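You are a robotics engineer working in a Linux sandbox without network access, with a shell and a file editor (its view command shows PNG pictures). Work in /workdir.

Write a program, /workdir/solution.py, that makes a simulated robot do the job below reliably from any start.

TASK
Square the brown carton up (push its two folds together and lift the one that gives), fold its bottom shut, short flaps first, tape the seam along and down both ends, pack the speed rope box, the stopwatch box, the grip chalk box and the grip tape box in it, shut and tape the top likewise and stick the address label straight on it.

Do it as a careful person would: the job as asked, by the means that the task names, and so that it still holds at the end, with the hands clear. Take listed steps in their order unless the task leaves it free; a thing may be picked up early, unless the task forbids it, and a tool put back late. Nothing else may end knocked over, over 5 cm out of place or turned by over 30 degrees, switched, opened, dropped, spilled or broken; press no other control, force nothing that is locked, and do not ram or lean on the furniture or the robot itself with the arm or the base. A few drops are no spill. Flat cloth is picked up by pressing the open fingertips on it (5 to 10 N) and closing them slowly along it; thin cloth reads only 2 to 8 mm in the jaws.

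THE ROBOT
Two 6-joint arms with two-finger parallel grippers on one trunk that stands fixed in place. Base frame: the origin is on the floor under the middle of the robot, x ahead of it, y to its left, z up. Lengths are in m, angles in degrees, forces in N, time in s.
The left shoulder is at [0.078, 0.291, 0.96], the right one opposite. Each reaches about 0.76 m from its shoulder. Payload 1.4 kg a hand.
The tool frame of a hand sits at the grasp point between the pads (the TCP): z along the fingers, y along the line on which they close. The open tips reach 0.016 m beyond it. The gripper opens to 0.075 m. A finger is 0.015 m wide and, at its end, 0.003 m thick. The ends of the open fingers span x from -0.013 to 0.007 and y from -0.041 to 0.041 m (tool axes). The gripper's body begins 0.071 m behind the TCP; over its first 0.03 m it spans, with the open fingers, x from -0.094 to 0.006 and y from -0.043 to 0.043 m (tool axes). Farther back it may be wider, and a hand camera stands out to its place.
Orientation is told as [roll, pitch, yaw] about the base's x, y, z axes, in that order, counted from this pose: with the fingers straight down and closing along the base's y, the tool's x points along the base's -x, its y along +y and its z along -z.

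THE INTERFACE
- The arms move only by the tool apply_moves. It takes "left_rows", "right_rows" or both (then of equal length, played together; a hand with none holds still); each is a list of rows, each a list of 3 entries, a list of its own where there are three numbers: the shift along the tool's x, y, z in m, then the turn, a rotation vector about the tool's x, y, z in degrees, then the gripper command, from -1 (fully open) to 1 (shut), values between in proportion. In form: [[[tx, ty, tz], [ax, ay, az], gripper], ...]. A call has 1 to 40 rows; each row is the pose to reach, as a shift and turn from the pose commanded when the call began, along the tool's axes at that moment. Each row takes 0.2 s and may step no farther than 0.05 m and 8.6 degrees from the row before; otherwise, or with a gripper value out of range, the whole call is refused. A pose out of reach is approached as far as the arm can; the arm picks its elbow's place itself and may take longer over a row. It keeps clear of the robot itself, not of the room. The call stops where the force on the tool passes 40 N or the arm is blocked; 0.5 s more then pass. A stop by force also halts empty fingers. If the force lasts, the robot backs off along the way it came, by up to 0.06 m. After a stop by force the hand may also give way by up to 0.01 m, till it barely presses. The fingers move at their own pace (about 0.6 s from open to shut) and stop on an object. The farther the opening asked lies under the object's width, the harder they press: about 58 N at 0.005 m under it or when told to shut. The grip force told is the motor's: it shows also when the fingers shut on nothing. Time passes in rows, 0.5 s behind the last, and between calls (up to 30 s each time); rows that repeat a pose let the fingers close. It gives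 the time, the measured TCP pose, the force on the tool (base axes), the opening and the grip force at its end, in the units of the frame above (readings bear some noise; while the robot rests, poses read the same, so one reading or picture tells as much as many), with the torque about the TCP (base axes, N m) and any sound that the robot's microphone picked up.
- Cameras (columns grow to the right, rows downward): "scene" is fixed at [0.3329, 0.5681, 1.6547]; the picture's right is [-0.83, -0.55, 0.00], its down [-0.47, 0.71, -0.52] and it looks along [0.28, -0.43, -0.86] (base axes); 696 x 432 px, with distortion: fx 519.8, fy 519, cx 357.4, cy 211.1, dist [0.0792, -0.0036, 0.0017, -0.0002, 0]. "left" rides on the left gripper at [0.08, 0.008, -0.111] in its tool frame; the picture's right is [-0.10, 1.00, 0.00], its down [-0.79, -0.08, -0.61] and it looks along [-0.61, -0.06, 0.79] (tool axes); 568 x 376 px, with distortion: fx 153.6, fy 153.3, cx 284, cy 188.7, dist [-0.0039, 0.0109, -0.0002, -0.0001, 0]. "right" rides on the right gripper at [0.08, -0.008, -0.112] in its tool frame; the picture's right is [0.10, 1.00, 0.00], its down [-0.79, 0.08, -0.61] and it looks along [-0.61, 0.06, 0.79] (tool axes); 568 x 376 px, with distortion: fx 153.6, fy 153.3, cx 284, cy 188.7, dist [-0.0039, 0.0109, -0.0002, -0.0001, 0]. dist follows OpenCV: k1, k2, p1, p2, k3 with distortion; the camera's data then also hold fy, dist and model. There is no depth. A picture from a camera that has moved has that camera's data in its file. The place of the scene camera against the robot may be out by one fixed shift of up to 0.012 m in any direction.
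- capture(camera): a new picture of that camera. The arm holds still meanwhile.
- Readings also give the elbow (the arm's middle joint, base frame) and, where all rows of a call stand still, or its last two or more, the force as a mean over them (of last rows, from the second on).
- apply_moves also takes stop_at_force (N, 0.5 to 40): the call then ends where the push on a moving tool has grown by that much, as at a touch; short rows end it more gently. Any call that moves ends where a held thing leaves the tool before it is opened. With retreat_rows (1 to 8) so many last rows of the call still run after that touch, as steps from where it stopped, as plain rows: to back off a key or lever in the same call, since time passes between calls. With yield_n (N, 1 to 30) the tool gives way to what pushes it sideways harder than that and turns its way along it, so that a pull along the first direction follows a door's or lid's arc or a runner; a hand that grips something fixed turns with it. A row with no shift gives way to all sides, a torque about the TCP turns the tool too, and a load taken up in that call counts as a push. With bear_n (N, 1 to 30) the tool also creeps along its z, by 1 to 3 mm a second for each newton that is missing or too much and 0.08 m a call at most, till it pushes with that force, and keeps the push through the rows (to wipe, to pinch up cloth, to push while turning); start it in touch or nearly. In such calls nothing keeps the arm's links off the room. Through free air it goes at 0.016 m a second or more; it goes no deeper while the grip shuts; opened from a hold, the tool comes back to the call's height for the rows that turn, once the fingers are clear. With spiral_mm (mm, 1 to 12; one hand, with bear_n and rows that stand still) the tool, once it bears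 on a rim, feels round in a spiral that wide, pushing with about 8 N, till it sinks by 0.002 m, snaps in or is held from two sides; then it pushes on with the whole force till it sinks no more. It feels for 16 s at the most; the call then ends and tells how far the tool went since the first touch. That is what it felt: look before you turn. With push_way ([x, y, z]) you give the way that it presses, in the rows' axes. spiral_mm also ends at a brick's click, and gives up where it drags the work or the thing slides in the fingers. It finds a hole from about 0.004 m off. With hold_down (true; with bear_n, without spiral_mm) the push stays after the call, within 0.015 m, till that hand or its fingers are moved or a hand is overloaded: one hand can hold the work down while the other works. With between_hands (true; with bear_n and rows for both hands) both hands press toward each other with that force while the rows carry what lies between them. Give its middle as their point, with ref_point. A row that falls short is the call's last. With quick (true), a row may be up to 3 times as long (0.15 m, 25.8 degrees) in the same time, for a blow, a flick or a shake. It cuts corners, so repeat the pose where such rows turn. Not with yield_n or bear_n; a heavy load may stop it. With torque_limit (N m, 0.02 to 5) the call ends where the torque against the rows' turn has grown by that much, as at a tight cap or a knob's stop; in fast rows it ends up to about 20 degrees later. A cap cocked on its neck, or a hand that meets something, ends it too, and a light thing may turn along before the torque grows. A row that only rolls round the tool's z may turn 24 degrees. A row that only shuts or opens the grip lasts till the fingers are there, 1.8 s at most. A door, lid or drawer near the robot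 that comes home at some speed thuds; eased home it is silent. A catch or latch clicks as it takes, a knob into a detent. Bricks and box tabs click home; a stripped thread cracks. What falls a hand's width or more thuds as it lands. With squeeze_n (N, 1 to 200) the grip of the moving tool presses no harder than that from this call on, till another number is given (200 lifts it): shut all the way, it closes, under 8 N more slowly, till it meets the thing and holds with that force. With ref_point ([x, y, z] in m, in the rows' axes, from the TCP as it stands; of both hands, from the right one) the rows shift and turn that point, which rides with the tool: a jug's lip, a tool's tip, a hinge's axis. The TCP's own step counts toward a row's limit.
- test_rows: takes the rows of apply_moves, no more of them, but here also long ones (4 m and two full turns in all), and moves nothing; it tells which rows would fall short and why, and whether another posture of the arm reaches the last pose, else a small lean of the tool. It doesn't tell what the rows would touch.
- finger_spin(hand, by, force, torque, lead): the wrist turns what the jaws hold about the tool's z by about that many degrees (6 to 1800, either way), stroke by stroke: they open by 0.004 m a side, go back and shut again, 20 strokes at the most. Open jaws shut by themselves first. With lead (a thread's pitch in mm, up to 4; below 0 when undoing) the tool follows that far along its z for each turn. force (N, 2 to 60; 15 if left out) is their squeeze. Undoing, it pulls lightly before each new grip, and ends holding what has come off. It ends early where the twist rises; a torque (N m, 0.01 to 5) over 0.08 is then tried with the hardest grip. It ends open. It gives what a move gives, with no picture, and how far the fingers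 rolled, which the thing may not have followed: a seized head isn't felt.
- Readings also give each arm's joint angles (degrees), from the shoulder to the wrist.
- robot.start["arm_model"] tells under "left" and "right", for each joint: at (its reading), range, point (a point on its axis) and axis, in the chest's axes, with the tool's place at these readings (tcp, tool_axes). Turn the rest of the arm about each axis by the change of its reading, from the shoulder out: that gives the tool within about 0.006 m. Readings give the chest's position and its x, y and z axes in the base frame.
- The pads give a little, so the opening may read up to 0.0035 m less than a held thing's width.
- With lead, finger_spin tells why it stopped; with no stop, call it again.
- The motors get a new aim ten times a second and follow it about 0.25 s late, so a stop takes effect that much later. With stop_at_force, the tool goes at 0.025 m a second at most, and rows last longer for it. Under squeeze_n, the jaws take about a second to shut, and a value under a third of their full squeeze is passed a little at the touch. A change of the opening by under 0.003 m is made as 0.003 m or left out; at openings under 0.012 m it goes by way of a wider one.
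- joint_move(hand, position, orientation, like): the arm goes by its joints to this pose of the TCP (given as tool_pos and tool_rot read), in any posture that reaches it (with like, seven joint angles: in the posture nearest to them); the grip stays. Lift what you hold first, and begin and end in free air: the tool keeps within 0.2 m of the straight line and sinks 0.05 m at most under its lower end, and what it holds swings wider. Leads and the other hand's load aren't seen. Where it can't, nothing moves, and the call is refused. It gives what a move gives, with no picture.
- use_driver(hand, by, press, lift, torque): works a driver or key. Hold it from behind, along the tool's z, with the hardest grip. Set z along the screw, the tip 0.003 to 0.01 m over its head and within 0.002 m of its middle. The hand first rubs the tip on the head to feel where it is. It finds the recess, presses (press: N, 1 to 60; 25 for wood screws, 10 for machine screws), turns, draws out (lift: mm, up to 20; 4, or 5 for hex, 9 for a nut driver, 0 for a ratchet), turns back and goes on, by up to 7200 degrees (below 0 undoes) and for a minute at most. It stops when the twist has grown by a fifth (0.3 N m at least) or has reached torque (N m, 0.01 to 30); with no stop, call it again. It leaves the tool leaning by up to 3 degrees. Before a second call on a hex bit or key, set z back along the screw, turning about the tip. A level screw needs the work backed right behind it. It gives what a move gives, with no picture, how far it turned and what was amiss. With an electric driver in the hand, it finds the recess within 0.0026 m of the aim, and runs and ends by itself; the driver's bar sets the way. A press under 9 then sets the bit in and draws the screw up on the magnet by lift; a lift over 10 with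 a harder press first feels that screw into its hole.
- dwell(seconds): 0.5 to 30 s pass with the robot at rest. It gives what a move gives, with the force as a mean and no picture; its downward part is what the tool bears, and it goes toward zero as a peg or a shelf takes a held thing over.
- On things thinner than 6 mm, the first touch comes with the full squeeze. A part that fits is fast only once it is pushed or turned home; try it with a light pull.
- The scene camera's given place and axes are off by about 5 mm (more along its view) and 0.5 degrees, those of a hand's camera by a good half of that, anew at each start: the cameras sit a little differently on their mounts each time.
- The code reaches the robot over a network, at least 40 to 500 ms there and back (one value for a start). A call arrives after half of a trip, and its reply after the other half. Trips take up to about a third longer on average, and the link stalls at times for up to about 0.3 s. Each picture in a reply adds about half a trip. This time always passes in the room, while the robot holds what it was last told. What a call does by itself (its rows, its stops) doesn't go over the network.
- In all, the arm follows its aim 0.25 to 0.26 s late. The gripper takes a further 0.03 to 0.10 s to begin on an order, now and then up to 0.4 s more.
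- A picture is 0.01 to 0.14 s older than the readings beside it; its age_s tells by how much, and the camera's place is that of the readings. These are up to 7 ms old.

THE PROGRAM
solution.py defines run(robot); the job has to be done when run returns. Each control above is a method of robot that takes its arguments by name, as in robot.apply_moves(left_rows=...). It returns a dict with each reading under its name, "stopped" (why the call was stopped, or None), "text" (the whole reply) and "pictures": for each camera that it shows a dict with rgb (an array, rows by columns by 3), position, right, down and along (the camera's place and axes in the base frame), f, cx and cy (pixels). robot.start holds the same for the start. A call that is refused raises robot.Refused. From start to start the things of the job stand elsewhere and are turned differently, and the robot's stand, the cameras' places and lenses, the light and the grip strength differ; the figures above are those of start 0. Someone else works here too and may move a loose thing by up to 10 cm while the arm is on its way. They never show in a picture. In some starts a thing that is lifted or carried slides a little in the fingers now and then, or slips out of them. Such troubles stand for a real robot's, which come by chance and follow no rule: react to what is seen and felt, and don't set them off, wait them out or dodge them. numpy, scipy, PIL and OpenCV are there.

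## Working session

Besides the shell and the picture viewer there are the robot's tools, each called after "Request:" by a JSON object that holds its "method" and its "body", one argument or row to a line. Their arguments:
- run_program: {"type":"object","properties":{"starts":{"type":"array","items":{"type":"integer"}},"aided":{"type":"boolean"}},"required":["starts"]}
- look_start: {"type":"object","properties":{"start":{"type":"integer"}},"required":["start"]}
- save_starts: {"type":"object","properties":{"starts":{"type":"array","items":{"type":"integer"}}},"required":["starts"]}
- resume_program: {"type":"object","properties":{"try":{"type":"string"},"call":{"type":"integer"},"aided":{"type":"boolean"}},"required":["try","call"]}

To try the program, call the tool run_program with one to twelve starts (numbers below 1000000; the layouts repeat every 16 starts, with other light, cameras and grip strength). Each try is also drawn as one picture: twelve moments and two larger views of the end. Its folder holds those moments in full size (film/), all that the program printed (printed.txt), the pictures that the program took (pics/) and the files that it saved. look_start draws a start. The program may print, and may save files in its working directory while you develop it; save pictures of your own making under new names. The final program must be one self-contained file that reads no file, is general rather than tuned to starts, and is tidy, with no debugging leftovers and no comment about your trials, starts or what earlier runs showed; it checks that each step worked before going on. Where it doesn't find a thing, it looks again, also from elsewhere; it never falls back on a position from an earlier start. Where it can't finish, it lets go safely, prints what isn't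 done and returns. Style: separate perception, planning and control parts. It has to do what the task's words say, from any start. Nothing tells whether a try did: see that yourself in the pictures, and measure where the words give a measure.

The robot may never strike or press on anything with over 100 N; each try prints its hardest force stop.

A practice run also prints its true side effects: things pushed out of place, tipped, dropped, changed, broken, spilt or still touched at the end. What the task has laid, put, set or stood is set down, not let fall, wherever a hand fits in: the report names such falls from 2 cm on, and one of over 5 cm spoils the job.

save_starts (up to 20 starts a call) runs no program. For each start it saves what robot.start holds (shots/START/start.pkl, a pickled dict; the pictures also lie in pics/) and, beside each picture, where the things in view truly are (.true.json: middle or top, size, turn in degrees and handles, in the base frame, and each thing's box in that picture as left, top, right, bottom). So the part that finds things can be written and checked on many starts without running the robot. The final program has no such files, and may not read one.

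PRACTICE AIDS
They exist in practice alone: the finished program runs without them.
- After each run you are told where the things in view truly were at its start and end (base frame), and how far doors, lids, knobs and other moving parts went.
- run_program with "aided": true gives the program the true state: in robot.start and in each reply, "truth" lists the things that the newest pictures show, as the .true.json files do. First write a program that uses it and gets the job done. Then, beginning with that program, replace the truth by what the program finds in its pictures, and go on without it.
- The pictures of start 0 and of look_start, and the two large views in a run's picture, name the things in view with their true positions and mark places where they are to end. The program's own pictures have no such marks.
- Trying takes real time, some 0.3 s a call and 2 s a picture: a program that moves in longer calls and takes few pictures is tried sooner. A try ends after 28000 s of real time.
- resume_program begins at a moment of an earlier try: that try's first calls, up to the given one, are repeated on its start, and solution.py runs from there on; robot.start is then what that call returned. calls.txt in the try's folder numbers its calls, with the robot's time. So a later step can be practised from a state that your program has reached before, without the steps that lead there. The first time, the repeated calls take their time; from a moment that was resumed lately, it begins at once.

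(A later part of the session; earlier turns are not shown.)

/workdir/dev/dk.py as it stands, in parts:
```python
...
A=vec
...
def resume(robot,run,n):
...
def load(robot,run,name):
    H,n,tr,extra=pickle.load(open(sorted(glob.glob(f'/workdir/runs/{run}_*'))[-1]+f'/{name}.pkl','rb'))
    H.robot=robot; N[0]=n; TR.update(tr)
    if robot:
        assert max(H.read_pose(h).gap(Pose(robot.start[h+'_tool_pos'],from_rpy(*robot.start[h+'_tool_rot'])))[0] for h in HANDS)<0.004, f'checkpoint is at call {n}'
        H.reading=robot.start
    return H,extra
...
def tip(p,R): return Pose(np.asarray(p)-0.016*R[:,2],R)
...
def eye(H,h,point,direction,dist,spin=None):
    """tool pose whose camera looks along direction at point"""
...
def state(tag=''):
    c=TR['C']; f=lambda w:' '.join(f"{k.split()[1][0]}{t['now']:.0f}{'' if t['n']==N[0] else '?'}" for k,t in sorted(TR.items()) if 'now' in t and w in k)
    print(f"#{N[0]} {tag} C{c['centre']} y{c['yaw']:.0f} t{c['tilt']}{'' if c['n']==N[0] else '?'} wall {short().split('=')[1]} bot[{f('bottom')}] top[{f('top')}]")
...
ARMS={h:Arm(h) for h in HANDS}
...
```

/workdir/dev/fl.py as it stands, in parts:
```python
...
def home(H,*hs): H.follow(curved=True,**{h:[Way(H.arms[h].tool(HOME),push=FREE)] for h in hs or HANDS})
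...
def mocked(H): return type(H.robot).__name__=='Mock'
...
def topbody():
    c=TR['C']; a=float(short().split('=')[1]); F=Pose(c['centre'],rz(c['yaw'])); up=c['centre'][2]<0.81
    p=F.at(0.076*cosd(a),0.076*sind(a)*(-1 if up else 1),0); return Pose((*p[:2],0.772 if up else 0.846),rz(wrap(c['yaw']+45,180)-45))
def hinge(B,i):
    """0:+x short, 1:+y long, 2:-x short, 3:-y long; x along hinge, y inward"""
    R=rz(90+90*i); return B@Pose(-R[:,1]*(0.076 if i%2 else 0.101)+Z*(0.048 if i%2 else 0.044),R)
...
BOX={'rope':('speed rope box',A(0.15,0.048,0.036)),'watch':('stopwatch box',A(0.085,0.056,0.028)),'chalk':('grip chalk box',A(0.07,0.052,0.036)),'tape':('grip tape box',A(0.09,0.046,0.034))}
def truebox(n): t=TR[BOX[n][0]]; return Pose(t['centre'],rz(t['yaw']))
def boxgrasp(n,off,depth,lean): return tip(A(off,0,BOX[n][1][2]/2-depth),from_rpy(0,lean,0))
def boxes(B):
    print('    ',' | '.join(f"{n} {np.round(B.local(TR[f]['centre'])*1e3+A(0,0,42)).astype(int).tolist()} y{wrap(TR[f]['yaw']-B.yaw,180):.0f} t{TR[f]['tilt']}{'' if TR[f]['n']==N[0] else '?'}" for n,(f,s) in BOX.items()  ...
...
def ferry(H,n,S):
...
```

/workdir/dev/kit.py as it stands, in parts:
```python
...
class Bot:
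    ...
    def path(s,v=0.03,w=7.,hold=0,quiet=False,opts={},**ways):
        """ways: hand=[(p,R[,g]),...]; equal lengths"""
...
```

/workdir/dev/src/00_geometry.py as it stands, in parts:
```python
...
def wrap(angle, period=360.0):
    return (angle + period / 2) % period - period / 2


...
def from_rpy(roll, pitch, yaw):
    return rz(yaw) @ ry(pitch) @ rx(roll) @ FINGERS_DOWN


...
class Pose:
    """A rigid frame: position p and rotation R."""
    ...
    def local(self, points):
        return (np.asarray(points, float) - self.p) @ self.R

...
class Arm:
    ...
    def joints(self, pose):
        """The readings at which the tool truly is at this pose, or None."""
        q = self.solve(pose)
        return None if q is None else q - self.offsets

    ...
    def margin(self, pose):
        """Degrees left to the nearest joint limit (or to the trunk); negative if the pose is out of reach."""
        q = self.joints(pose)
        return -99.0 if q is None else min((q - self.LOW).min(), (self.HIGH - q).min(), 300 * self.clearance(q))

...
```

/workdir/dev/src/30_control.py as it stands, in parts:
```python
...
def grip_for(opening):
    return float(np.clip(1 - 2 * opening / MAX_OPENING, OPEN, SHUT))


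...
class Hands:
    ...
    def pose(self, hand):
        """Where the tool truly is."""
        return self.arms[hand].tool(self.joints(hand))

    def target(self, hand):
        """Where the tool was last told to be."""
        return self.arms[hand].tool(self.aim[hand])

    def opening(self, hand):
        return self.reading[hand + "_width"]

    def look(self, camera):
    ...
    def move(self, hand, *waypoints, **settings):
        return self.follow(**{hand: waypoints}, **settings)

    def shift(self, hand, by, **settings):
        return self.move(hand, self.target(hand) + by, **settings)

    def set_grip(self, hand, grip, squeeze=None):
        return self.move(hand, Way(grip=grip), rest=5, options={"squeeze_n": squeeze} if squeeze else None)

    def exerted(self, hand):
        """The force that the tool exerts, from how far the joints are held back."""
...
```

```bash
cd /workdir; cat dev/dk.py; cat dev/mock.py; cat dev/src/10_calibration.py; cat dev/hist.py; cat dev/t.py; cat dev/p.sh
```

```text
"""development kit: the solution's parts plus tracing, checkpoints and truth"""
import glob,pickle,os,sys,json,time,types
if 'sol' not in sys.modules:
    sol=types.ModuleType('sol'); sys.modules['sol']=sol
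    for f in sorted(glob.glob('/workdir/dev/src/*.py')): exec(compile(open(f).read(),f,'exec'),sol.__dict__)
import sol
from sol import *
np.set_printoptions(precision=4,suppress=True,linewidth=200)
A=vec
TR={}; N=[0]
def note(o):
    for t in o.get('truth',[]): TR[t['name'].replace('brown carton','C')]=dict(t,n=N[0])
_call=Hands.call
def call(s,control,**k):
    o=_call(s,control,**k); N[0]+=1; note(o)
    extra=[l for l in o["text"].split("\n") if l and not l.startswith(('left_','right_','chest','clock','taken','stops so far')) and 'joints allow' not in l]
    if extra or o.get('stopped'): print('   !!',N[0],control,o.get('stopped'),extra)
    r,s.robot=s.robot,None; rd=s.reading; s.reading={k:v for k,v in rd.items() if k not in('pictures','truth')}
    with open('states.pkl','ab') as f: pickle.dump((N[0],pickle.dumps((s,TR,KEEP))),f)
    s.robot,s.reading=r,rd
    return o
KEEP={}
def resume(robot,run,n):
    f=open(sorted(glob.glob(f'/workdir/runs/{run}_*'))[-1]+'/states.pkl','rb')
    while True:
        k,b=pickle.load(f)
        if k==n: break
    H,tr,keep=pickle.loads(b); H.robot=robot; N[0]=n; TR.update(tr); KEEP.update(keep)
    if type(robot).__name__=='Mock': robot.begin(H)
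    elif robot:
        assert max(H.read_pose(h).gap(Pose(robot.start[h+'_tool_pos'],from_rpy(*robot.start[h+'_tool_rot'])))[0] for h in HANDS)<0.004, 'wrong call'
        H.reading=robot.start
    return H
Hands.call=call
def show(H,*hs,tag=''):
    for h in hs or HANDS:
        p,t=H.pose(h),H.target(h)
        print(f"#{N[0]} t={H.reading['clock']} {tag} {h[0]} {np.round(p.p,3)} err {np.round((p.p-t.p)*1e3,1)} dq {np.round(H.joints(h)-H.aim[h],1)} F {np.round(H.exerted(h),1)} ft {np.round(H.reading[h+'_ft_force'])} w {H.opening(h)}")
def carton(tag=''):
    c=TR.get('C',{})
    print(f'   [{tag}]',c.get('centre'),c.get('size'),c.get('yaw'),c.get('tilt'),'' if c.get('n')==N[0] else '(old)',' '.join(f"{''.join(w[0] for w in k.split()[1:])}={t['now']:.{1 if k.endswith('wall') else 0}f}{'' if t['n']==N[0] else '?'}" for k,t in sorted(TR.items()) if 'now' in t))
def save(name,H,**extra):
    r=H.robot; H.robot=None
    pickle.dump((H,N[0],TR,extra),open(name+'.pkl','wb')); H.robot=r
    print('CHECKPOINT',name,'call',N[0])
def load(robot,run,name):
    H,n,tr,extra=pickle.load(open(sorted(glob.glob(f'/workdir/runs/{run}_*'))[-1]+f'/{name}.pkl','rb'))
    H.robot=robot; N[0]=n; TR.update(tr)
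    if robot:
        assert max(H.read_pose(h).gap(Pose(robot.start[h+'_tool_pos'],from_rpy(*robot.start[h+'_tool_rot'])))[0] for h in HANDS)<0.004, f'checkpoint is at call {n}'
        H.reading=robot.start
    return H,extra
def fresh(robot,start):
    H=Hands(robot); note(robot.start)
    for h,(o,m) in pickle.load(open(f'/workdir/dev/cal/{start}.pkl','rb')).items(): H.arms[h].offsets=o; H.arms[h].mount=m
    return H
def ortho(view,x0,x1,y0,y1,z,res=0.001):
    Yy,Xx=np.meshgrid(np.arange(y1,y0,-res),np.arange(x1,x0,-res))
    uv=view.project(np.stack([Xx,Yy,np.full_like(Xx,z)],-1)).astype(np.float32)
    return cv2.remap(view.rgb,uv[...,0],uv[...,1],cv2.INTER_CUBIC)
def tile(ims,out,cols=2,scale=1):
    ims=[cv2.resize(np.ascontiguousarray(i[...,::-1]),None,fx=scale,fy=scale,interpolation=cv2.INTER_CUBIC if scale>=1 else cv2.INTER_AREA) for i in ims]
    H=max(i.shape[0] for i in ims); W=max(i.shape[1] for i in ims); rows=-(-len(ims)//cols)
    o=np.zeros((rows*H,cols*W,3),np.uint8)
    for k,i in enumerate(ims): o[k//cols*H:k//cols*H+i.shape[0],k%cols*W:k%cols*W+i.shape[1]]=i
    cv2.imwrite(out,o)

def tip(p,R): return Pose(np.asarray(p)-0.016*R[:,2],R)
def short():
    c=TR['C']; return f"{c['centre']} y{c['yaw']} t{c['tilt']} wall={max((t['n'],t['now'] if 'back' not in k else 180-t['now']) for k,t in TR.items() if k.endswith('wall'))[1]:.1f}"
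def gun(H,tag=''):
    g=TR['red tape gun']; print('  gun',tag,g['centre'],g['yaw'],g['tilt'],g.get('handles'),'' if g['n']==N[0] else 'old')
def eye(H,h,point,direction,dist,spin=None):
    """tool pose whose camera looks along direction at point"""
    arm=H.arms[h]; d=unit(direction); best=None
    for a in np.arange(0,360,10):
      for off in (0,-15,-30):
        C=Pose(np.asarray(point)-d*dist,axes(d,A(0.3,0.5,0.8))@rz(a)@rx(off))
        P=C@arm.mount.inverse(); m=min(arm.margin(P),25)+off*0.1
        if spin is not None: m+=10*P.R[:,2]@spin
        if P.at(TIP)[2]<0.74: continue
        if best is None or m>best[0]: best=(m,P)
    return best[1]
def others():
    for k,t in TR.items():
        if not any(w in k for w in ('C','box','gun','label','ball','rod','clip','leaflet')) or 'tape' in k and 'box' not in k and 'gun' not in k: print('   ',k,{a:b for a,b in t.items() if a not in('name','box')})
ROLLER=A(0.141,-0.05,0)
def gunpose(W,x,z,a,y=0):
    R=W.R@np.column_stack([(-cosd(a),0,-sind(a)),(-sind(a),0,cosd(a)),(0,1,0)])
    return Pose(W.at(x,y,z)-R@ROLLER,R)
def crop(v,point,r,gamma=0.8):
    c=v.project(np.asarray(point)); im=cv2.getRectSubPix(v.rgb,(2*r,2*r),(float(c[0]),float(c[1])))
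    im=(255*(im/255.)**gamma).astype(np.uint8)
    return im[::-1,::-1] if v.name in HANDS else im
def hull(opening=0.075):
    o=opening/2
    f=[(x,s*(o+y),0.016) for s in(-1,1) for x in(-0.0075,0.0075) for y in (0,0.003)]+[(x,s*(o+y),-0.071) for s in(-1,1) for x in(-0.07,0.002) for y in (0,0.027)]
    b=[(x,y,z) for x in(-0.094,0.006) for y in(-0.057,0.057) for z in(-0.071,-0.1)]
    c=[(x,y,z) for x in(0.06,0.105) for y in(-0.025,0.025) for z in(-0.095,-0.14)]
    return np.array(f+b+c)
def lowest(P,opening=0.075): return P.at(hull(opening))[:,2].min()
def state(tag=''):
    c=TR['C']; f=lambda w:' '.join(f"{k.split()[1][0]}{t['now']:.0f}{'' if t['n']==N[0] else '?'}" for k,t in sorted(TR.items()) if 'now' in t and w in k)
    print(f"#{N[0]} {tag} C{c['centre']} y{c['yaw']:.0f} t{c['tilt']}{'' if c['n']==N[0] else '?'} wall {short().split('=')[1]} bot[{f('bottom')}] top[{f('top')}]")
def body():
    """centre of the standing carton from the truth: x toward the right wall, z up; and the wall angle"""
    c=TR['C']; a=float(short().split('=')[1]); yaw=c['yaw']; up=TR['C inside top']['centre'][2] if 'C inside top' in TR else 0
    B=Pose(c['centre'],rz(yaw)); return Pose(B.at(0.076*cosd(a),0.076*sind(a),0),B.R),a
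def force(H,*hs): print('      F',[np.round(H.exerted(h),1).tolist() for h in hs or HANDS],'err',[np.round((H.pose(h).p-H.target(h).p)*1e3).tolist() for h in hs or HANDS])

def balls(arm,P,opening=0.0):
    q=arm.solve(P); (s,e,w,c),T=arm.chain(q); o=opening/2
    pts=[e+t*(w-e) for t in (0,0.25,0.5,0.75,1)]+[(w+c)/2,c]; r=[0.045,0.04,0.04,0.04,0.042,0.042,0.042]
    for x,y,z,rr in ((-0.044,0,-0.13,0.034),(-0.075,0.038,-0.087,0.022),(-0.015,0.038,-0.087,0.022),(0.082,0,-0.122,0.027),(0.035,0,-0.125,0.015),(-0.045,o+0.012,-0.058,0.018),(-0.012,o+0.012,-0.055,0.016),(-0.015,o+0.007,-0.025,0.016),(-0.002,o+0.002,0.005,0.009)):
        for sg in ((1,-1) if y else (1,)): pts.append(T.at(x,sg*y,z)); r.append(rr)
    pts+=[s+t*(e-s) for t in (0,0.33,0.66,1)]; r+=[0.085]*4
    return np.array(pts),np.array(r)
ARMS={h:Arm(h) for h in HANDS}
def between(PL,PR,oL=0,oR=0,which=False):
    a,ra=balls(ARMS['left'],PL,oL); b,rb=balls(ARMS['right'],PR,oR)
    d=np.linalg.norm(a[:,None]-b[None],axis=-1)-ra[:,None]-rb[None]
    return (round(d.min(),3),divmod(int(d.argmin()),len(b))) if which else d.min()
"""dry run of solution.py on a kinematic stand-in: catches crashes and unreachable poses"""
import sys,os,runpy,io,contextlib,traceback; sys.path.insert(0,'/workdir/dev')
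from dk import *
class Mock:
    MOCK=True
    class Refused(Exception): pass
    def __init__(s):
        s.start=pickle.load(open('/workdir/shots/9/start.pkl','rb')); s.pics=s.start['pictures']; s.r=dict(s.start); s.arms={h:Arm(h) for h in HANDS}
        s.sent={h:Pose(s.r[h+'_tool_pos'],from_rpy(*s.r[h+'_tool_rot'])) for h in HANDS}; s.low=99
    def begin(s,H): s.r=dict(H.reading); s.sent=dict(H.sent); s.start=s.r
    def reply(s): return dict(s.r,stopped=None,text='')
    def put(s,h,P):
        s.sent[h]=P; q=s.arms[h].solve(P); s.r[h+'_tool_pos']=P.p.tolist(); s.r[h+'_tool_rot']=to_rpy(P.R).tolist()
        if q is not None: s.r[h+'_joint angles']=np.insert(q,2,0).tolist()
    def apply_moves(s,**k):
        for h in HANDS:
            if h+'_rows' in k:
                t,r,g=k[h+'_rows'][-1]; s.put(h,s.sent[h]@Pose(t,rotation(r))); s.r[h+'_width']=(1-g)*0.0375; n=len(k[h+'_rows'])
        s.r['clock']=round(s.r['clock']+0.2*n+0.7,1); return s.reply()
    def joint_move(s,hand,position,orientation,like=None): s.put(hand,Pose(position,from_rpy(*orientation))); return s.reply()
    def dwell(s,seconds): return s.reply()
    def test_rows(s,**k): return dict(text='every row is in reach',stopped=None)
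    def capture(s,camera): return dict(pictures={camera:s.pics[camera]},stopped=None,text='')
os.makedirs('/tmp/mock',exist_ok=True); os.chdir('/tmp/mock')
if os.path.exists('states.pkl'): os.remove('states.pkl')
out=io.StringIO(); m=Mock()
try:
    with contextlib.redirect_stdout(out): runpy.run_path('/workdir/solution.py')['run'](m)
    print('mock ok, calls',N[0],'clock',m.r['clock'])
except BaseException: print(out.getvalue()[-300:]); print(traceback.format_exc()[-900:])
if '-v' in sys.argv: print(out.getvalue())


# =====================================================================================
# Perception: calibration of the arms from what their cameras see
# =====================================================================================

def gripper_mask(view, arm, opening):
    """True on the pixels of a hand camera that the hand itself covers."""
    camera = View.__new__(View)
    camera.pose, camera.K, camera.dist = arm.mount, view.K, view.dist
    mask = np.zeros(view.rgb.shape[:2], np.uint8)
    solids = [[(x, y, z) for x in (-0.09, -0.002) for y in (-0.05, 0.05) for z in (-0.072, -0.1)],
              [(x, y, z) for x in (-0.075, -0.012) for y in (-0.032, 0.032) for z in (-0.09, -0.16)]]
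    for s in (-1, 1):
        inner = s * opening / 2
        solids.append([(x, inner + s * y, 0.017) for x in (-0.008, 0.008) for y in (0, 0.004)]
                      + [(x, inner + s * y, -0.072) for x in (-0.07, 0.002) for y in (0, 0.028)])
    for solid in solids:
        cv2.fillConvexPoly(mask, cv2.convexHull(np.round(camera.project(np.array(solid))).astype(np.int32)), 1)
    return cv2.dilate(mask, np.ones((5, 5), np.uint8)) > 0


def find_features(view):
    """Bearings and descriptors of a picture's SIFT features."""
    gray = cv2.cvtColor(view.rgb, cv2.COLOR_RGB2GRAY)
    sift = cv2.SIFT_create(1200, 4, 0.015, 10, 1.2, True)
    points, descriptors = sift.detectAndCompute(gray, (~view.hidden).astype(np.uint8))
    if len(points) < 10:
        return np.zeros((0, 3)), np.zeros((0, 128), np.float32)
    return view.bearings([k.pt for k in points]), np.sqrt(descriptors / descriptors.sum(1, keepdims=True))


def match_features(views, most=60):
    """Rows of (view, view, bearing, bearing) for the features that two pictures share."""
    features = [find_features(view) for view in views]
    rng = np.random.default_rng(0)
    rows = []
    for i, (rays_i, descriptors_i) in enumerate(features):
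        for j, (rays_j, descriptors_j) in enumerate(features[:i]):
            if min(len(rays_i), len(rays_j)) == 0 or views[i].pose.gap(views[j].pose)[0] < 0.03:
                continue
            likeness = descriptors_i @ descriptors_j.T
            a, b = np.arange(len(rays_i)), likeness.argmax(1)
            mutual = likeness.argmax(0)[b] == a
            best = likeness[a, b]
            likeness[a, b] = 0
            a = a[mutual & (1 - best < 0.55 * (1 - likeness.max(1)))]
            if len(a) >= 8:
                rows += [(i, j, *rays_i[k], *rays_j[b[k]]) for k in rng.permutation(a)[:most]]
    return np.array(rows).reshape(-1, 8)


def calibrate_arms(arms, views):
    """Sets the joint offsets and camera mounts under which all pictures agree with each other.

    Returns the number of feature pairs that agree."""
    matches = match_features(views)
    first, second = matches[:, 0].astype(int), matches[:, 1].astype(int)
    mounts = {name: arm.mount for name, arm in arms.items()}
    spread = np.r_[np.tile([0.7, 0.8, 0.8, 2.0, 2.5, 2.5] + [0.002] * 3 + [0.25] * 3, 2),
                   np.tile([0.0006] * 3 + [0.12] * 3, len(views))]

    def mount(x, name):
        own = x[12 * HANDS.index(name):]
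        return Pose(mounts[name].p + own[6:9], rotation(own[9:12]) @ mounts[name].R)

    def camera(x, k):
        name, slack = views[k].name, x[24 + 6 * k:30 + 6 * k]
        pose = arms[name].nominal(views[k].joints + x[12 * HANDS.index(name):][:6]) @ mount(x, name)
        return Pose(pose.p + slack[:3], rotation(slack[3:]) @ pose.R)

    x = np.zeros(len(spread))
    for scale in np.r_[np.geomspace(0.06, 0.003, 12), [0.003] * 6]:
        poses = [camera(x, k) for k in range(len(views))]
        motion = np.zeros((len(views), 6, len(x)))
        for k, view in enumerate(views):
            for n in (*(12 * HANDS.index(view.name) + np.arange(12)), *(24 + 6 * k + np.arange(6))):
                moved = camera(x + 0.01 * spread * (np.arange(len(x)) == n), k)
                motion[k, :, n] = 100 * np.r_[moved.p - poses[k].p, np.radians(rotvec(moved.R @ poses[k].R.T))]
        p, R = np.array([c.p for c in poses]), np.array([c.R for c in poses])
        a = np.einsum("nij,nj->ni", R[first], matches[:, 2:5])
        b = np.einsum("nij,nj->ni", R[second], matches[:, 5:8])
        base = p[second] - p[first]
        normal, at_a, at_b = np.cross(a, b), np.cross(b, base), np.cross(base, a)
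        size = np.sqrt((at_a ** 2).sum(1) + (at_b ** 2).sum(1))
        error = (normal * base).sum(1) / size
        along = normal - base * ((normal * base).sum(1) / (base ** 2).sum(1))[:, None]
        J = np.zeros((len(matches), len(views), 6))
        J[np.arange(len(matches)), first] = np.hstack([-along, np.cross(a, at_a)]) / size[:, None]
        J[np.arange(len(matches)), second] = np.hstack([along, np.cross(b, at_b)]) / size[:, None]
        J = J.reshape(len(matches), -1) @ motion.reshape(-1, len(x))
        weight = 1 / (1 + (error / scale) ** 2) ** 2 / (2 * scale) ** 2
        x -= spread * np.linalg.solve(J.T @ (J * weight[:, None]) + np.eye(len(x)), J.T @ (weight * error) + x / spread)
    for name, arm in arms.items():
        arm.offsets, arm.mount = x[12 * HANDS.index(name):][:6].copy(), mount(x, name)
    for k, view in enumerate(views):
        view.pose = camera(x, k)
    return int((abs(error) < 0.005).sum())
import sys; sys.path.insert(0,'/workdir/dev')
from fl import *
def states(run,a=0,b=9999):
    f=open(sorted(glob.glob(f'/workdir/runs/{run}_*'))[-1]+'/states.pkl','rb')
    while True:
        try: k,d=pickle.load(f)
        except EOFError: return
        if a<=k<=b: yield (k,*pickle.loads(d))
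#!/usr/bin/env python3
"""tile pictures of the newest (or given) run: t.py [-r run] [-s scale] [-c cols] [-x l,t,r,b] filter..."""
import sys,glob,argparse; sys.path.insert(0,'/workdir/dev')
from kit import *
a=argparse.ArgumentParser(); a.add_argument('-r'); a.add_argument('-s',type=float,default=1); a.add_argument('-c',type=int,default=2); a.add_argument('-x'); a.add_argument('-n',type=int,default=1); a.add_argument('-N',type=int,default=9999); a.add_argument('-o',default='a'); a.add_argument('f',nargs='*'); a=a.parse_args()
run=sorted(glob.glob('/workdir/runs/'+(a.r+'_*' if a.r else '*')))[-1]
fs=[f for f in sorted(glob.glob(run+'/pics/*.png')) if (not a.f or any(x in os.path.basename(f) for x in a.f)) and a.n<=int(os.path.basename(f).split('_')[0])<=a.N]
print(run,len(fs)); tile(fs,f'/workdir/v/{a.o}.png',a.c,a.s,list(map(int,a.x.split(','))) if a.x else None,flip=True)
#!/bin/bash
cat $(ls -d /workdir/runs/* | tail -1)/printed.txt
```

```bash
cd /workdir; cat solution.py; echo ------; cat runs/069_start9/printed.txt; echo -----; cat runs/068_start9/solution.py; echo; cat runs/066_start9/solution.py; cat runs/065_start9/solution.py
```

```text
import sys; sys.path.insert(0,'/workdir/dev')
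from fl import *
def run(robot):
    H=resume(robot,'066',435); h='right'; ez=H.arms[h].eased
    def see(tag): H.look(h); c=topbody(); print(f'#{N[0]}',tag,np.round(c.p[:2],3),round(c.yaw),np.round(H.exerted(h),1),np.round((H.pose(h).p-H.target(h).p)*1e3),end=''); boxes(c)
    b=truebox('rope'); B=topbody(); b=Pose(b.p,rz(wrap(b.yaw,180))); g=boxgrasp('rope',-0.052,0.011,12)
    P=b@g; H.move(h,Way(ez(P+0.2*Z),grip_for(0.07)),curved=True); H.move(h,ez(P+0.05*Z)); H.move(h,P,speed=0.06,rest=2); H.set_grip(h,SHUT,15)
    H.load[h]=(1.0,g.local(FREE))
    D=B@Pose((-0.008,0.02,-0.043+0.018+0.006),ry(2)); up=lambda z:ez((D+z*Z)@g)
    H.move(h,ez(P+0.02*Z),ez(P+0.19*Z)); H.move(h,up(0.17),curved=True)
    H.move(h,up(0.11),up(0.05),speed=0.06,rest=2); see('in'); H.move(h,up(0.012),speed=0.04,rest=2); see('low'); H.move(h,up(0),speed=0.04,rest=2); see('down'); H.load[h]=None
    H.set_grip(h,grip_for(0.056)); H.move(h,up(0.06),up(0.11),up(0.16),speed=0.08); see('out')
    B=topbody(); cross=lambda x,y,z:ez(B@tip(A(x,y,z-0.772),from_rpy(0,0,-90)))
    H.move(h,Way(cross(0,-0.01,0.93),OPEN),curved=True); H.move(h,cross(0,-0.012,0.8),B@tip(A(0,-0.02,-0.017),from_rpy(0,-10,-90)),speed=0.06,rest=2); see('beside')
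    H.move(h,cross(0,0.005,0.754),speed=0.03,rest=2); see('pushed'); H.move(h,cross(0,0.024,0.754),speed=0.03,rest=2); see('pushed')
------
#443 in [ 0.416 -0.18 ] -2 [ 0.3 -0.   2.3] [ 1. -0. -3.]     rope [-17, 14, 62] y0 t27
#445 low [ 0.416 -0.18 ] -2 [0.  0.2 0. ] [-0. -1.  0.]     rope [-12, 15, 35] y0 t14
#447 down [ 0.417 -0.18 ] -2 [-0.3  0.1 -0.2] [3. 0. 2.]     rope [-8, 16, 29] y0 t9
#450 out [ 0.417 -0.18 ] -2 [0.3 0.4 0.4] [-2. -2. -0.]     rope [-10, 16, 17] y0 t0
#453 beside [ 0.417 -0.18 ] -2 [ 0.2  0.2 -0.2] [-2. -1. -1.]     rope [-10, 16, 17] y0 t0
#455 pushed [ 0.417 -0.18 ] -2 [ 0.6  3.2 -1.7] [ -3. -13.  -2.]     rope [-10, 19, 17] y0 t0
#457 pushed [ 0.417 -0.18 ] -2 [ 0.6  0.9 -0.9] [-5. -4. -1.]     rope [-13, 45, 17] y0 t0
-----
import sys; sys.path.insert(0,'/workdir/dev')
from fl import *
def run(robot):
    H=resume(robot,'067',450); h='right'; ez=H.arms[h].eased
    def see(tag): H.look(h); c=topbody(); print(f'#{N[0]}',tag,np.round(c.p[:2],3),round(c.yaw),np.round(H.exerted(h),1),np.round((H.pose(h).p-H.target(h).p)*1e3),end=''); boxes(c)
    B=topbody(); S=Pose((0.38,0.05,0.72))
    cross=lambda x,y,z:ez(B@tip(A(x,y,z-0.772),from_rpy(0,0,-90)))
    print([between(H.arms['left'].eased(handle(B)+u*Z),cross(0,0.02,0.757),0.04,0.075) for u in(0,0.05,0.09)])
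    H.move(h,Way(cross(0,0.025,0.93),OPEN),curved=True); H.move(h,cross(0,0.022,0.757),speed=0.06,rest=2); hold(H,B); see('beside')
    H.move(h,cross(0,-0.02,0.757),speed=0.03,rest=2); see('pushed'); H.move(h,cross(0,0,0.76)); unhold(H); H.move(h,cross(0,0.02,0.91)); see('end')
    for n,x in (('chalk',0.034),('watch',-0.034),('tape',0)):
        size=BOX[n][1]; home(H,h)
        ferry(H,n,S); H.look(h); b=truebox(n); B=topbody()
        if mocked(H): b=S+0.02*Z
        b=Pose(b.p,rz(wrap(b.yaw,180))); y=0.074-size[0]/2-(0.006 if n!='tape' else 0.004); g=boxgrasp(n,min(y-0.008,0.018),0.013,0); P=b@g
        H.move(h,Way(ez(P+0.2*Z),grip_for(0.075)),curved=True); H.move(h,ez(P+0.05*Z)); H.move(h,P,speed=0.06,rest=2); H.set_grip(h,SHUT,15); print(H.opening(h))
        D=B@Pose((x,y,-0.042+size[2]/2),rz(-90))
        H.move(h,ez(P+0.03*Z),ez(P+0.19*Z)); H.move(h,ez((D+0.17*Z)@g),curved=True); H.move(h,ez((D+0.11*Z)@g),ez((D+0.05*Z)@g),speed=0.08,rest=2); see('in')
        H.move(h,D@g,speed=0.04,rest=2); see('down'); H.set_grip(h,grip_for(size[1]+0.01)); H.shift(h,0.03*Z)
        if x:
            s=np.sign(x); H.move(h,Way(cross(-s*0.008,0.012,0.78),SHUT),rest=3); H.move(h,cross(-s*0.008,0.012,0.749),speed=0.05,rest=2)
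            H.move(h,*[Way(cross(-s*0.008*(1-t),0.012,0.749),grip_for(0.075*t)) for t in (0.2,0.4,0.6,0.8,1)],rest=3); see('shoved'); H.move(h,Way(grip=grip_for(0.05)))
        H.move(h,cross(0,0.01,0.8),cross(0,0.01,0.92)); see('out')
    H.look('scene'); state()

import sys; sys.path.insert(0,'/workdir/dev')
from fl import *
def run(robot):
    H=resume(robot,'065',415); h='right'; ez=H.arms[h].eased
    def see(tag): H.look(h); state(tag); boxes(topbody()); force(H,h)
    E=Pose((0.42,-0.175,0.772)); carry(H,h,topbody(),E); home(H,h); see('carried')
    S=Pose((0.38,0.05,0.72))
    ferry(H,'rope',S); H.look(h); b=truebox('rope'); B=topbody()
    if mocked(H): b=S+0.02*Z; B=E
    b=Pose(b.p,rz(wrap(b.yaw,180))); g=boxgrasp('rope',-0.05,0.013,20)
    P=b@g; H.move(h,Way(ez(P+0.07*Z),grip_for(0.07)),curved=True); H.move(h,P,speed=0.06,rest=2); H.set_grip(h,SHUT,15); print(H.opening(h))
    H.load[h]=(1.0,g.local(FREE))
    D=B@Pose((-0.007,-0.016,-0.042+0.018)); up=lambda z,t:ez((D+z*Z)@g)
    H.move(h,ez(P+0.02*Z),ez(P+0.19*Z),rest=2); see('lifted'); print(TR['speed rope box'])
    H.move(h,up(0.175,12),curved=True,rest=2); see('over')
    H.move(h,up(0.11,8),up(0.06,0),speed=0.06,rest=2); see('in'); H.move(h,up(0,0),speed=0.04,rest=2); see('down'); H.load[h]=None
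    H.set_grip(h,grip_for(0.058)); H.move(h,up(0.06,0),up(0.11,8),up(0.16,12),speed=0.08); see('out')
    if not mocked(H): B=topbody()
    cross=lambda x,y,z:ez(B@tip(A(x,y,z-0.772),from_rpy(0,0,-90)))
    H.move(h,Way(cross(0,0.025,0.91),OPEN),curved=True); H.move(h,cross(0,0.022,0.757),speed=0.06,rest=2); see('beside')
    H.move(h,cross(0,-0.017,0.757),speed=0.03,rest=2); see('pushed'); H.move(h,cross(0,0,0.76),cross(0,0.02,0.91)); home(H,h); see('end'); H.look('scene')
import sys; sys.path.insert(0,'/workdir/dev')
from fl import *
def run(robot):
    H=resume(robot,'063',399)
    def see(tag): H.look('scene'); state(tag)
    B=topbody(); print(B.p,B.yaw)
    P={h:Pusher(hinge(B,1 if h=='left' else 3),-1,lambda th,s=SG[h]:B.R@from_rpy(s*np.interp(-th,(0,60),(6,0)),-15,0)) for h in HANDS}
    def both(*a,**k): return {h:[P[h].way(*x) for x in a] for h in HANDS}
    H.follow(curved=True,**both((0,0,0.002,0.12))); H.follow(speed=0.05,**both((0,0,0.009,0.08),(0,0,0.009,0.056)))
    swing(H,P,0,-104,see=see); see('bent')
    H.follow(speed=0.05,**both((-85,0.1),(-65,0),(-50,0),(-50,0,0.03,0.07))); see('free')
    home(H); see('home')
    B=topbody(); h='right'; g=lambda B,up=0:hinge(B,2)@Pose((0,0,0.055+up),axes((0,0,-1),(1,0,0))@ry(-20))
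    print(ARMS[h].joints(g(B)))
    H.move(h,Way(g(B,0.06),grip_for(0.05)),curved=True); H.move(h,g(B),speed=0.06,rest=2); H.set_grip(h,SHUT,30); print(H.opening(h))
    E=Pose((0.485,-0.07,0.772),rz(-35)); H.load[h]=(0.9,g(B).local(B.p))
    H.move(h,g(B,0.004),g(E,0.004),speed=0.05,spin=20); H.load[h]=None; H.move(h,g(E),rest=2); see('carried')
    H.move(h,*[Way(grip=grip_for(w)) for w in (0.015,0.03)],rest=2); H.shift(h,0.06*Z); home(H); see('end'); H.look('left'); H.look('right'); B=topbody(); print(B.p,B.yaw)
```

```bash
cd /workdir; cat > dev/an29.py <<'E'
import sys; sys.path.insert(0,'/workdir/dev')
from fl import *
import itertools
def dense(V,n=6):
    V=np.array(V,float); o=[V]
    for a,b in itertools.combinations(V,2): o.append(a+np.linspace(0,1,n+2)[1:-1,None]*(b-a))
    return np.vstack(o)
def handpts(opening):
    o=opening/2; P=[]
    for s in (-1,1): P.append(dense([(x,s*(o+y),0.016) for x in(-0.0075,0.0075) for y in (0,0.003)]+[(x,s*(o+y),-0.071) for x in(-0.072,0.004) for y in (0,0.027)],14))
    P.append(dense([(x,y,z) for x in(-0.094,0.006) for y in(-0.057,0.057) for z in(-0.071,-0.1)]))
    P.append(dense([(x,y,z) for x,z in((0.06,-0.125),(0.097,-0.098),(0.112,-0.12),(0.075,-0.15)) for y in(-0.022,0.022)]))
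    P.append(dense([(x,y,z) for x in(-0.108,0.0) for y in(-0.03,0.03) for z in(-0.138,-0.2)]))
    return np.vstack(P)
def plates(B,ang):
    o=[]
    for i in range(4):
        F=hinge(B,i); half=0.1 if i%2 else 0.075
        o.append((F@Pose((0,0,0.0375),np.eye(3)) if not ang[i] else F@Pose(FREE,rx(-ang[i]))@Pose((0,0,0.0375)),A(half,0.002,0.0375)))
        o.append((F@Pose((0,0,-0.046)),A(half,0.002,0.046)))
    return o
def clear(pts,obs):
    d=[np.linalg.norm(np.maximum(abs(P.local(pts))-h,0),axis=1).min() for P,h in obs]; return np.round(np.array(d)*1e3)
if __name__=='__main__':
    B=Pose((0.42,-0.18,0.772)); obs=plates(B,(0,-52,0,-52))
    print('order: +x flap, wall, +y flap, wall, -x flap, wall, -y flap, wall')
    for roll in (0,15,20):
      for lean in (4,8,12):
        for x in ((0,) if not roll else (0.056,-0.056)):
            best=[]
            for u in (-0.025,-0.02,-0.015,-0.01,-0.005,0):
                R=ry(-np.sign(x)*roll)@from_rpy(0,lean,-90); P=B@tip(A(x,u,-0.043+0.028),R)
                c=clear(P.at(handpts(0.062)),obs); best.append((min(c[2:4].min(),c[6:].min()),u,c,ARMS['right'].margin(P)))
            print(roll,lean,x,max(best,key=lambda t:t[0])[1:])
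    for lean in (8,10,12,14):
      for x in (-0.04,-0.05,-0.06):
        P=B@tip(A(x,0.018,-0.043+0.028),from_rpy(0,lean,0)); print('rope',lean,x,clear(P.at(handpts(0.056)),obs),round(ARMS['right'].margin(P)))
E
python3 dev/an29.py
```

```text
order: +x flap, wall, +y flap, wall, -x flap, wall, -y flap, wall
0 4 0 (-0.025, array([41., 47., 51., 58., 41., 47.,  0.,  0.]), np.float64(21.89820280698531))
0 8 0 (-0.025, array([41., 46., 61., 66., 41., 46.,  0.,  0.]), np.float64(23.81958587614534))
0 12 0 (-0.025, array([41., 45., 70., 74., 41., 45.,  0.,  0.]), np.float64(25.713633362364902))
15 4 0.056 (-0.025, array([ 9.,  9., 43., 49., 70., 77.,  0.,  0.]), np.float64(22.26936705017347))
15 4 -0.056 (-0.025, array([70., 77., 43., 49.,  9.,  9.,  0.,  0.]), np.float64(21.930170628900925))
15 8 0.056 (-0.025, array([ 8.,  8., 53., 57., 70., 77.,  0.,  0.]), np.float64(24.08941287841111))
15 8 -0.056 (-0.025, array([70., 77., 53., 57.,  8.,  8.,  0.,  0.]), np.float64(23.825059408996253))
15 12 0.056 (-0.025, array([ 7.,  7., 62., 65., 70., 77.,  0.,  0.]), np.float64(25.86830187386944))
15 12 -0.056 (-0.025, array([70., 77., 62., 65.,  7.,  7.,  0.,  0.]), np.float64(25.70887610823827))
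20 4 0.056 (-0.025, array([14., 11., 39., 44., 62., 68.,  0.,  0.]), np.float64(22.195906125208836))
20 4 -0.056 (-0.025, array([62., 68., 39., 44., 14., 11.,  0.,  0.]), np.float64(22.329844156356216))
20 8 0.056 (-0.025, array([13., 11., 49., 52., 62., 68.,  0.,  0.]), np.float64(24.04463201104228))
20 8 -0.056 (-0.025, array([62., 68., 49., 52., 13., 11.,  0.,  0.]), np.float64(24.096784115687427))
20 12 0.056 (-0.025, array([12., 11., 58., 60., 62., 68.,  0.,  0.]), np.float64(25.84638323512104))
20 12 -0.056 (-0.025, array([62., 68., 58., 60., 12., 11.,  0.,  0.]), np.float64(25.856363135344708))
rope 8 -0.04 [11. 37.  5.  5.  2. 52. 37. 36.] 37
rope 8 -0.05 [21. 46.  5.  5.  6. 42. 37. 36.] 39
rope 8 -0.06 [31. 56.  5.  5. 11. 32. 37. 36.] 40
rope 10 -0.04 [ 6. 33.  4.  4.  1. 52. 36. 36.] 34
rope 10 -0.05 [16. 43.  4.  4.  6. 42. 36. 36.] 36
rope 10 -0.06 [26. 52.  4.  4. 10. 32. 36. 36.] 38
rope 12 -0.04 [ 1. 30.  1.  3.  2. 52. 36. 35.] 32
rope 12 -0.05 [10. 40.  1.  3.  6. 42. 36. 35.] 33
rope 12 -0.06 [20. 49.  1.  3.  9. 32. 36. 35.] 35
rope 14 -0.04 [ 0. 27.  0.  0.  3. 52. 36. 35.] 29
rope 14 -0.05 [ 5. 36.  0.  0.  5. 42. 36. 35.] 30
rope 14 -0.06 [14. 46.  0.  0.  9. 32. 36. 35.] 32
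```

```bash
cd /workdir; cat > dev/an30.py <<'E'
from an29 import *
B=Pose((0.42,-0.18,0.772)); obs=plates(B,(0,-52,0,-52))
for roll in (0,18):
  for lean in (-6,-10,-14):
    for x in ((0,) if not roll else (0.058,-0.058)):
        o=[]
        for u in (-0.03,-0.025,-0.02,-0.015,-0.01,-0.005,0):
            R=ry(-np.sign(x)*roll)@from_rpy(0,lean,-90); P=B@tip(A(x,u,-0.043+0.026),R)
            c=clear(P.at(handpts(0.062)),obs); o.append(f'{c[2:4].min():.0f}/{c[6:].min():.0f}')
        print(roll,lean,x,o,c[[0,1,4,5]].min(),round(ARMS['right'].margin(P)),np.round(ARMS['right'].joints(P)))
for roll in (0,8,14):
  for lean in (8,11):
    for y in (0.01,0.02,0.03):
        P=B@tip(A(-0.055,y,-0.043+0.026),rx(roll)@from_rpy(0,lean,0)); print('rope',roll,lean,y,clear(P.at(handpts(0.056)),obs),round(ARMS['right'].margin(P)))
E
cd dev; python3 an30.py
```

```text
0 -6 0 ['27/0', '24/2', '21/5', '17/8', '14/11', '11/14', '8/18'] 41.0 13 [ 15.  37. 106.  39.  96. 105.]
0 -10 0 ['16/4', '13/9', '10/13', '7/17', '4/20', '1/23', '0/26'] 41.0 11 [ 17.  37. 104.  42. 100. 107.]
0 -14 0 ['6/10', '3/14', '0/19', '0/24', '0/28', '0/32', '0/35'] 41.0 9 [ 19.  38. 102.  44. 103. 109.]
18 -6 0.058 ['17/0', '14/0', '11/0', '8/0', '5/0', '2/0', '0/0'] 8.0 14 [ 15.  35. 113.  17. 100. 104.]
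18 -6 -0.058 ['17/0', '14/0', '11/0', '8/0', '5/0', '2/0', '0/0'] 8.0 14 [ 15.  42. 100.  57.  91. 104.]
18 -10 0.058 ['7/0', '4/0', '1/0', '0/0', '0/2', '0/5', '0/8'] 8.0 12 [ 17.  35. 111.  19. 105. 106.]
18 -10 -0.058 ['7/0', '4/0', '1/0', '0/0', '0/2', '0/5', '0/8'] 8.0 12 [ 17.  43.  98.  59.  95. 106.]
18 -14 0.058 ['0/0', '0/1', '0/4', '0/8', '0/11', '0/14', '0/17'] 8.0 9 [ 19.  36. 109.  22. 109. 109.]
18 -14 -0.058 ['0/0', '0/1', '0/4', '0/8', '0/11', '0/14', '0/17'] 8.0 10 [ 19.  44.  96.  62.  98. 108.]
rope 0 8 0.01 [26. 50. 10. 11.  7. 37. 29. 28.] 40
rope 0 8 0.02 [26. 50.  3.  2.  7. 37. 38. 38.] 40
rope 0 8 0.03 [26. 50.  0.  0.  7. 37. 48. 48.] 39
rope 0 11 0.01 [17. 46.  8.  7.  6. 37. 28. 27.] 36
rope 0 11 0.02 [17. 46.  0.  2.  6. 37. 38. 37.] 36
rope 0 11 0.03 [17. 46.  0.  0.  6. 37. 48. 47.] 35
rope 8 8 0.01 [25. 49. 23. 23.  4. 37. 18. 17.] 41
rope 8 8 0.02 [25. 49. 14. 13.  4. 37. 28. 27.] 41
rope 8 8 0.03 [25. 49.  4.  3.  4. 37. 37. 37.] 41
rope 8 11 0.01 [16. 44. 20. 20.  2. 37. 18. 17.] 40
rope 8 11 0.02 [16. 44. 11. 12.  2. 37. 28. 27.] 40
rope 8 11 0.03 [16. 44.  3.  2.  2. 37. 37. 37.] 39
rope 14 8 0.01 [24. 48. 31. 30.  0. 37.  9.  9.] 40
rope 14 8 0.02 [24. 48. 21. 20.  0. 37. 19. 18.] 40
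rope 14 8 0.03 [24. 48. 11. 10.  0. 37. 29. 28.] 40
rope 14 11 0.01 [15. 42. 29. 29.  0. 37.  9.  9.] 42
rope 14 11 0.02 [15. 42. 20. 19.  0. 37. 19. 18.] 42
rope 14 11 0.03 [15. 42. 10.  9.  0. 37. 29. 28.] 42
```

```bash
cd /workdir; cat > solution.py <<'E'
import sys; sys.path.insert(0,'/workdir/dev')
from fl import *
def run(robot):
    H=resume(robot,'066',435); h='right'; ez=H.arms[h].eased
    def see(tag): H.look(h); c=topbody(); print(f'#{N[0]}',tag,np.round(c.p[:2],3),round(c.yaw),np.round(H.exerted(h),1),np.round((H.pose(h).p-H.target(h).p)*1e3),end=''); boxes(c)
    b=truebox('rope'); B=topbody(); b=Pose(b.p,rz(wrap(b.yaw,180))); g=boxgrasp('rope',-0.045,0.014,8)
    P=b@g; H.move(h,Way(ez(P+0.2*Z),grip_for(0.07)),curved=True); H.move(h,ez(P+0.05*Z)); H.move(h,P,speed=0.06,rest=2); H.set_grip(h,SHUT,25); print(H.opening(h))
    H.load[h]=(1.0,g.local(FREE))
    D=B@Pose((-0.012,0.008,-0.043+0.018+0.005)); up=lambda z:ez((D+z*Z)@g)
    H.move(h,ez(P+0.02*Z),ez(P+0.2*Z)); H.move(h,up(0.19),curved=True)
    H.move(h,up(0.11),up(0.05),speed=0.06,rest=2); see('in'); H.move(h,up(0),speed=0.04,rest=2); see('down'); H.load[h]=None
    H.set_grip(h,grip_for(0.056)); H.move(h,up(0.06),up(0.11),up(0.16),speed=0.08); see('out')
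    B=topbody(); cross=lambda x,y,z,lean=-8:ez(B@tip(A(x,y,z-0.043),from_rpy(0,lean,-90)))
    H.move(h,Way(cross(0,-0.015,0.19),OPEN),curved=True); H.move(h,cross(0,-0.02,0.08),cross(0,-0.03,0.027,-12),speed=0.06,rest=2); see('beside')
    H.move(h,cross(0,0,0.026,-4),cross(0,0.021,0.026,2),speed=0.03,rest=2); see('pushed'); H.move(h,cross(0,0,0.03,-4),cross(0,-0.015,0.19))
    S=Pose((0.38,0.05,0.72))
    for n,x in (('chalk',0.03),('watch',-0.03),('tape',0)):
        size=BOX[n][1]; home(H,h)
        ferry(H,n,S); H.look(h); b=truebox(n); B=topbody()
        if mocked(H): b=S+0.02*Z
        b=Pose(b.p,rz(wrap(b.yaw,180))); y=-0.025; g=boxgrasp(n,-0.01,0.013,-8); P=b@g
        H.move(h,Way(ez(P+0.2*Z),grip_for(0.075)),curved=True); H.move(h,ez(P+0.05*Z)); H.move(h,P,speed=0.06,rest=2); H.set_grip(h,SHUT,15); print(H.opening(h))
        D=B@Pose((x,y,-0.042+size[2]/2+0.002),rz(-90))
        H.move(h,ez(P+0.03*Z),ez(P+0.19*Z)); H.move(h,ez((D+0.17*Z)@g),curved=True); H.move(h,ez((D+0.11*Z)@g),ez((D+0.05*Z)@g),speed=0.08,rest=2); see('in')
        H.move(h,D@g,speed=0.04,rest=2); see('down'); H.set_grip(h,grip_for(size[1]+0.008)); H.shift(h,0.028*Z)
        if x:
            s=np.sign(x); H.move(h,Way(cross(-s*0.012,-0.018,0.05),SHUT),rest=3); H.move(h,cross(-s*0.012,-0.018,0.02),cross(s*(0.094-size[1]),-0.018,0.02),speed=0.04,rest=2); see('shoved')
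        H.move(h,cross(0,-0.015,0.05),cross(0,-0.015,0.19)); see('out')
    H.look('scene'); state(); home(H,h)
E
python3 dev/mock.py
```

```text
mock ok, calls 537 clock 1018.4
```

Request:
{"method": "resume_program", "body": {
  "try": "066_start9",
  "call": 435,
  "aided": true
}}

```text
start 9: the program ran to its end; ended at 1042 s after 102 calls; force stops 0; side effects: none; picture: runs/070_start9/film.png
truly, at the start (base frame, m): brown carton middle [0.385, 0.005, 0.724], turned -90.0 degrees; speed rope box middle [0.447, 0.346, 0.738], turned 101.0 degrees; brown carton inside top [0.343, 0.005, 0.8], turned -90.0 degrees; stopwatch box middle [0.315, 0.2, 0.734], turned 3.0 degrees; grip chalk box middle [0.476, 0.181, 0.738], turned 15.0 degrees; grip tape box middle [0.598, 0.126, 0.737], turned -85.0 degrees; address label middle [0.586, -0.26, 0.795], turned -90.0 degrees; red tape gun middle [0.414, -0.426, 0.749], turned 10.0 degrees; brown carton left bottom flap middle [0.303, 0.03, 0.73], turned to 0.0 degrees (shut 90.0, open 0.0); brown carton left wall middle [0.385, 0.03, 0.73], turned to 2.0 degrees (shut 90.0, open 0.0); brown carton front bottom flap middle [0.299, 0.005, 0.724], turned to 0.0 degrees (shut 90.0, open 0.0); brown carton left top flap middle [0.467, 0.03, 0.73], turned to 0.0 degrees (shut 90.0, open 0.0); brown carton front top flap middle [0.471, 0.005, 0.724], turned to 0.0 degrees (shut 90.0, open 0.0); brown carton right bottom flap middle [0.303, -0.17, 0.726], turned to -0.0 degrees (shut 90.0, open 0.0); game ball middle [0.305, -0.715, 0.733], turned 90.0 degrees; brown carton right wall middle [0.385, -0.17, 0.726], turned to 2.0 degrees (shut 90.0, open 0.0)
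truly, at the end (base frame, m): brown carton middle [0.44, -0.27, 0.772], turned -179.0 degrees; speed rope box middle [0.42, -0.15, 0.747], turned 0.0 degrees; stopwatch box middle [0.417, -0.223, 0.742], turned -94.0 degrees; grip chalk box middle [0.477, -0.23, 0.747], turned -95.0 degrees; grip tape box middle [0.436, -0.221, 0.779], turned -91.0 degrees; address label middle [0.586, -0.26, 0.795], turned -90.0 degrees; brown carton front top flap middle [0.44, -0.299, 0.845], turned to -49.8 degrees (shut 90.0, open 0.0); brown carton right top flap middle [0.333, -0.195, 0.854], turned to -0.3 degrees (shut 90.0, open 0.0); brown carton left top flap middle [0.537, -0.192, 0.854], turned to -0.0 degrees (shut 90.0, open 0.0); brown carton back top flap middle [0.43, -0.086, 0.842], turned to -54.2 degrees (shut 90.0, open 0.0); brown carton right wall middle [0.333, -0.195, 0.772], turned to 87.4 degrees (shut 90.0, open 0.0); brown carton left wall middle [0.537, -0.192, 0.772], turned to 87.4 degrees (shut 90.0, open 0.0); brown carton back wall middle [0.43, -0.117, 0.772], turned to 92.6 degrees (shut 90.0, open 0.0); brown carton front bottom flap middle [0.439, -0.232, 0.724], turned to 90.0 degrees (shut 90.0, open 0.0); brown carton right bottom flap middle [0.371, -0.193, 0.727], turned to 89.7 degrees (shut 90.0, open 0.0); red tape gun middle [0.423, -0.441, 0.749], turned 56.0 degrees
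truly, parts that move: brown carton left bottom flap turns from 90 (shut) to 0 (open) degrees: 0 at the start, 0 to 89.7 on the way, 89.7 at the end; brown carton left wall turns from 90 (shut) to 0 (open) degrees: 2 at the start, 2 to 87.4 on the way, 87.4 at the end; brown carton front bottom flap turns from 90 (shut) to 0 (open) degrees: 0 at the start, 0 to 90 on the way, 90 at the end; brown carton left top flap turns from 90 (shut) to 0 (open) degrees: 0 at the start, 0 to 0 on the way, -0 at the end; brown carton front top flap turns from 90 (shut) to 0 (open) degrees: 0 at the start, -54.7 to 0 on the way, -49.8 at the end; brown carton right bottom flap turns from 90 (shut) to 0 (open) degrees: -0 at the start, -0 to 89.7 on the way, 89.7 at the end; brown carton right wall turns from 90 (shut) to 0 (open) degrees: 2 at the start, 2 to 87.4 on the way, 87.4 at the end; brown carton right top flap turns from 90 (shut) to 0 (open) degrees: -0.3 at the start, -0.3 to -0.3 on the way, -0.3 at the end
0.047
#443 in [ 0.416 -0.18 ] -2 [-0.   0.2  1.5] [ 1. -2. -4.]     rope [-13, 4, 76] y1 t0
#445 down [ 0.416 -0.18 ] -2 [-0.1  0.2  1. ] [ 1. -2. -2.]     rope [-11, 5, 28] y1 t1
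#448 out [ 0.416 -0.18 ] -2 [0.1 0.5 0. ] [-1. -3. -0.]     rope [-11, 5, 17] y1 t0
#451 beside [ 0.416 -0.18 ] -2 [ 0.5  0.3 -1.6] [-2. -1. -0.]     rope [-11, 5, 17] y1 t0
#453 pushed [ 0.416 -0.18 ] -2 [ 0.4  1.5 -1.6] [-1. -5.  0.]     rope [-13, 41, 17] y0 t0
  grab left 0.0513 15.7
  weight [-0.   0.1  1.1]
0.0513
#473 in [ 0.416 -0.181] -2 [-0.1  0.2  1.5] [-2. -3. -4.]     rope [-13, 41, 17] y0 t0 | chalk [28, -33, 73] y-90 t1
#475 down [ 0.416 -0.181] -2 [ 0.3  0.7 -0.7] [-2. -4. -0.]     rope [-13, 41, 17] y0 t0 | chalk [28, -34, 27] y-90 t1
#480 shoved [ 0.439 -0.182] -2 [ 2.9  1.  -4.4] [-20.  -4.   6.]     rope [-15, 40, 17] y0 t0 | chalk [25, -33, 17] y-89 t8
#482 out [ 0.438 -0.182] -2 [ 0.   0.1 -0.1] [-0. -1.  0.]     rope [-14, 40, 17] y0 t0 | chalk [26, -34, 17] y-89 t7
  grab left 0.0548 15.1
  weight [0.  0.  1.3]
0.0548
#501 in [ 0.436 -0.186] 0 [ 0.2  0.5 -0.9] [-1. -3.  1.]     rope [-12, 40, 17] y0 t0 | watch [-31, -31, 80] y87 t31 | chalk [26, -34, 17] y-90 t7
#503 down [ 0.437 -0.186] 0 [ 1.2  0.4 -7.2] [1. 1. 8.]     rope [-13, 40, 17] y0 t0 | watch [-29, -30, 44] y88 t1 | chalk [24, -35, 17] y88 t8
#508 shoved [ 0.437 -0.186] 0 [  1.    2.1 -14.4] [25.  0. 29.]     rope [-13, 40, 17] y-1 t0 | watch [-25, -29, 27] y86 t37 | chalk [33, -38, 18] y85 t7
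#510 out [ 0.437 -0.186] 0 [-0.2  0.3  1.1] [-1. -3. -1.]     rope [-13, 40, 17] y-1 t0 | watch [-25, -29, 27] y86 t37 | chalk [33, -38, 18] y84 t8
  grab left 0.0452 9.3
  weight [-0.4  0.8  1.1]
0.0449
#529 in [ 0.435 -0.194] 1 [ 1.3  0.5 -5.6] [-2. -1.  7.]     rope [-14, 40, 17] y0 t0 | watch [-25, -28, 27] y86 t37 | chalk [33, -36, 18] y85 t8 | tape [-3, -27, 88] y89 t24
#531 down [ 0.435 -0.194] 1 [  1.8   1.6 -10.5] [ 2. -3. 19.]     rope [-14, 44, 17] y-1 t0 | watch [-19, -29, 12] y85 t5 | chalk [40, -37, 17] y84 t0 | tape [2, -27, 51] y88 t2
#535 out [ 0.435 -0.194] 1 [-0.3  0.3  0.6] [-1. -5. -0.]     rope [-14, 44, 17] y-1 t0 | watch [-19, -29, 12] y85 t5 | chalk [41, -37, 17] y84 t0 | tape [0, -27, 49] y88 t14
#536  C[0.44, -0.27, 0.772] y-179 t90 wall 87.4 bot[b90 f90 l90? r90] top[b-54 f-50 l-0 r-0]
```

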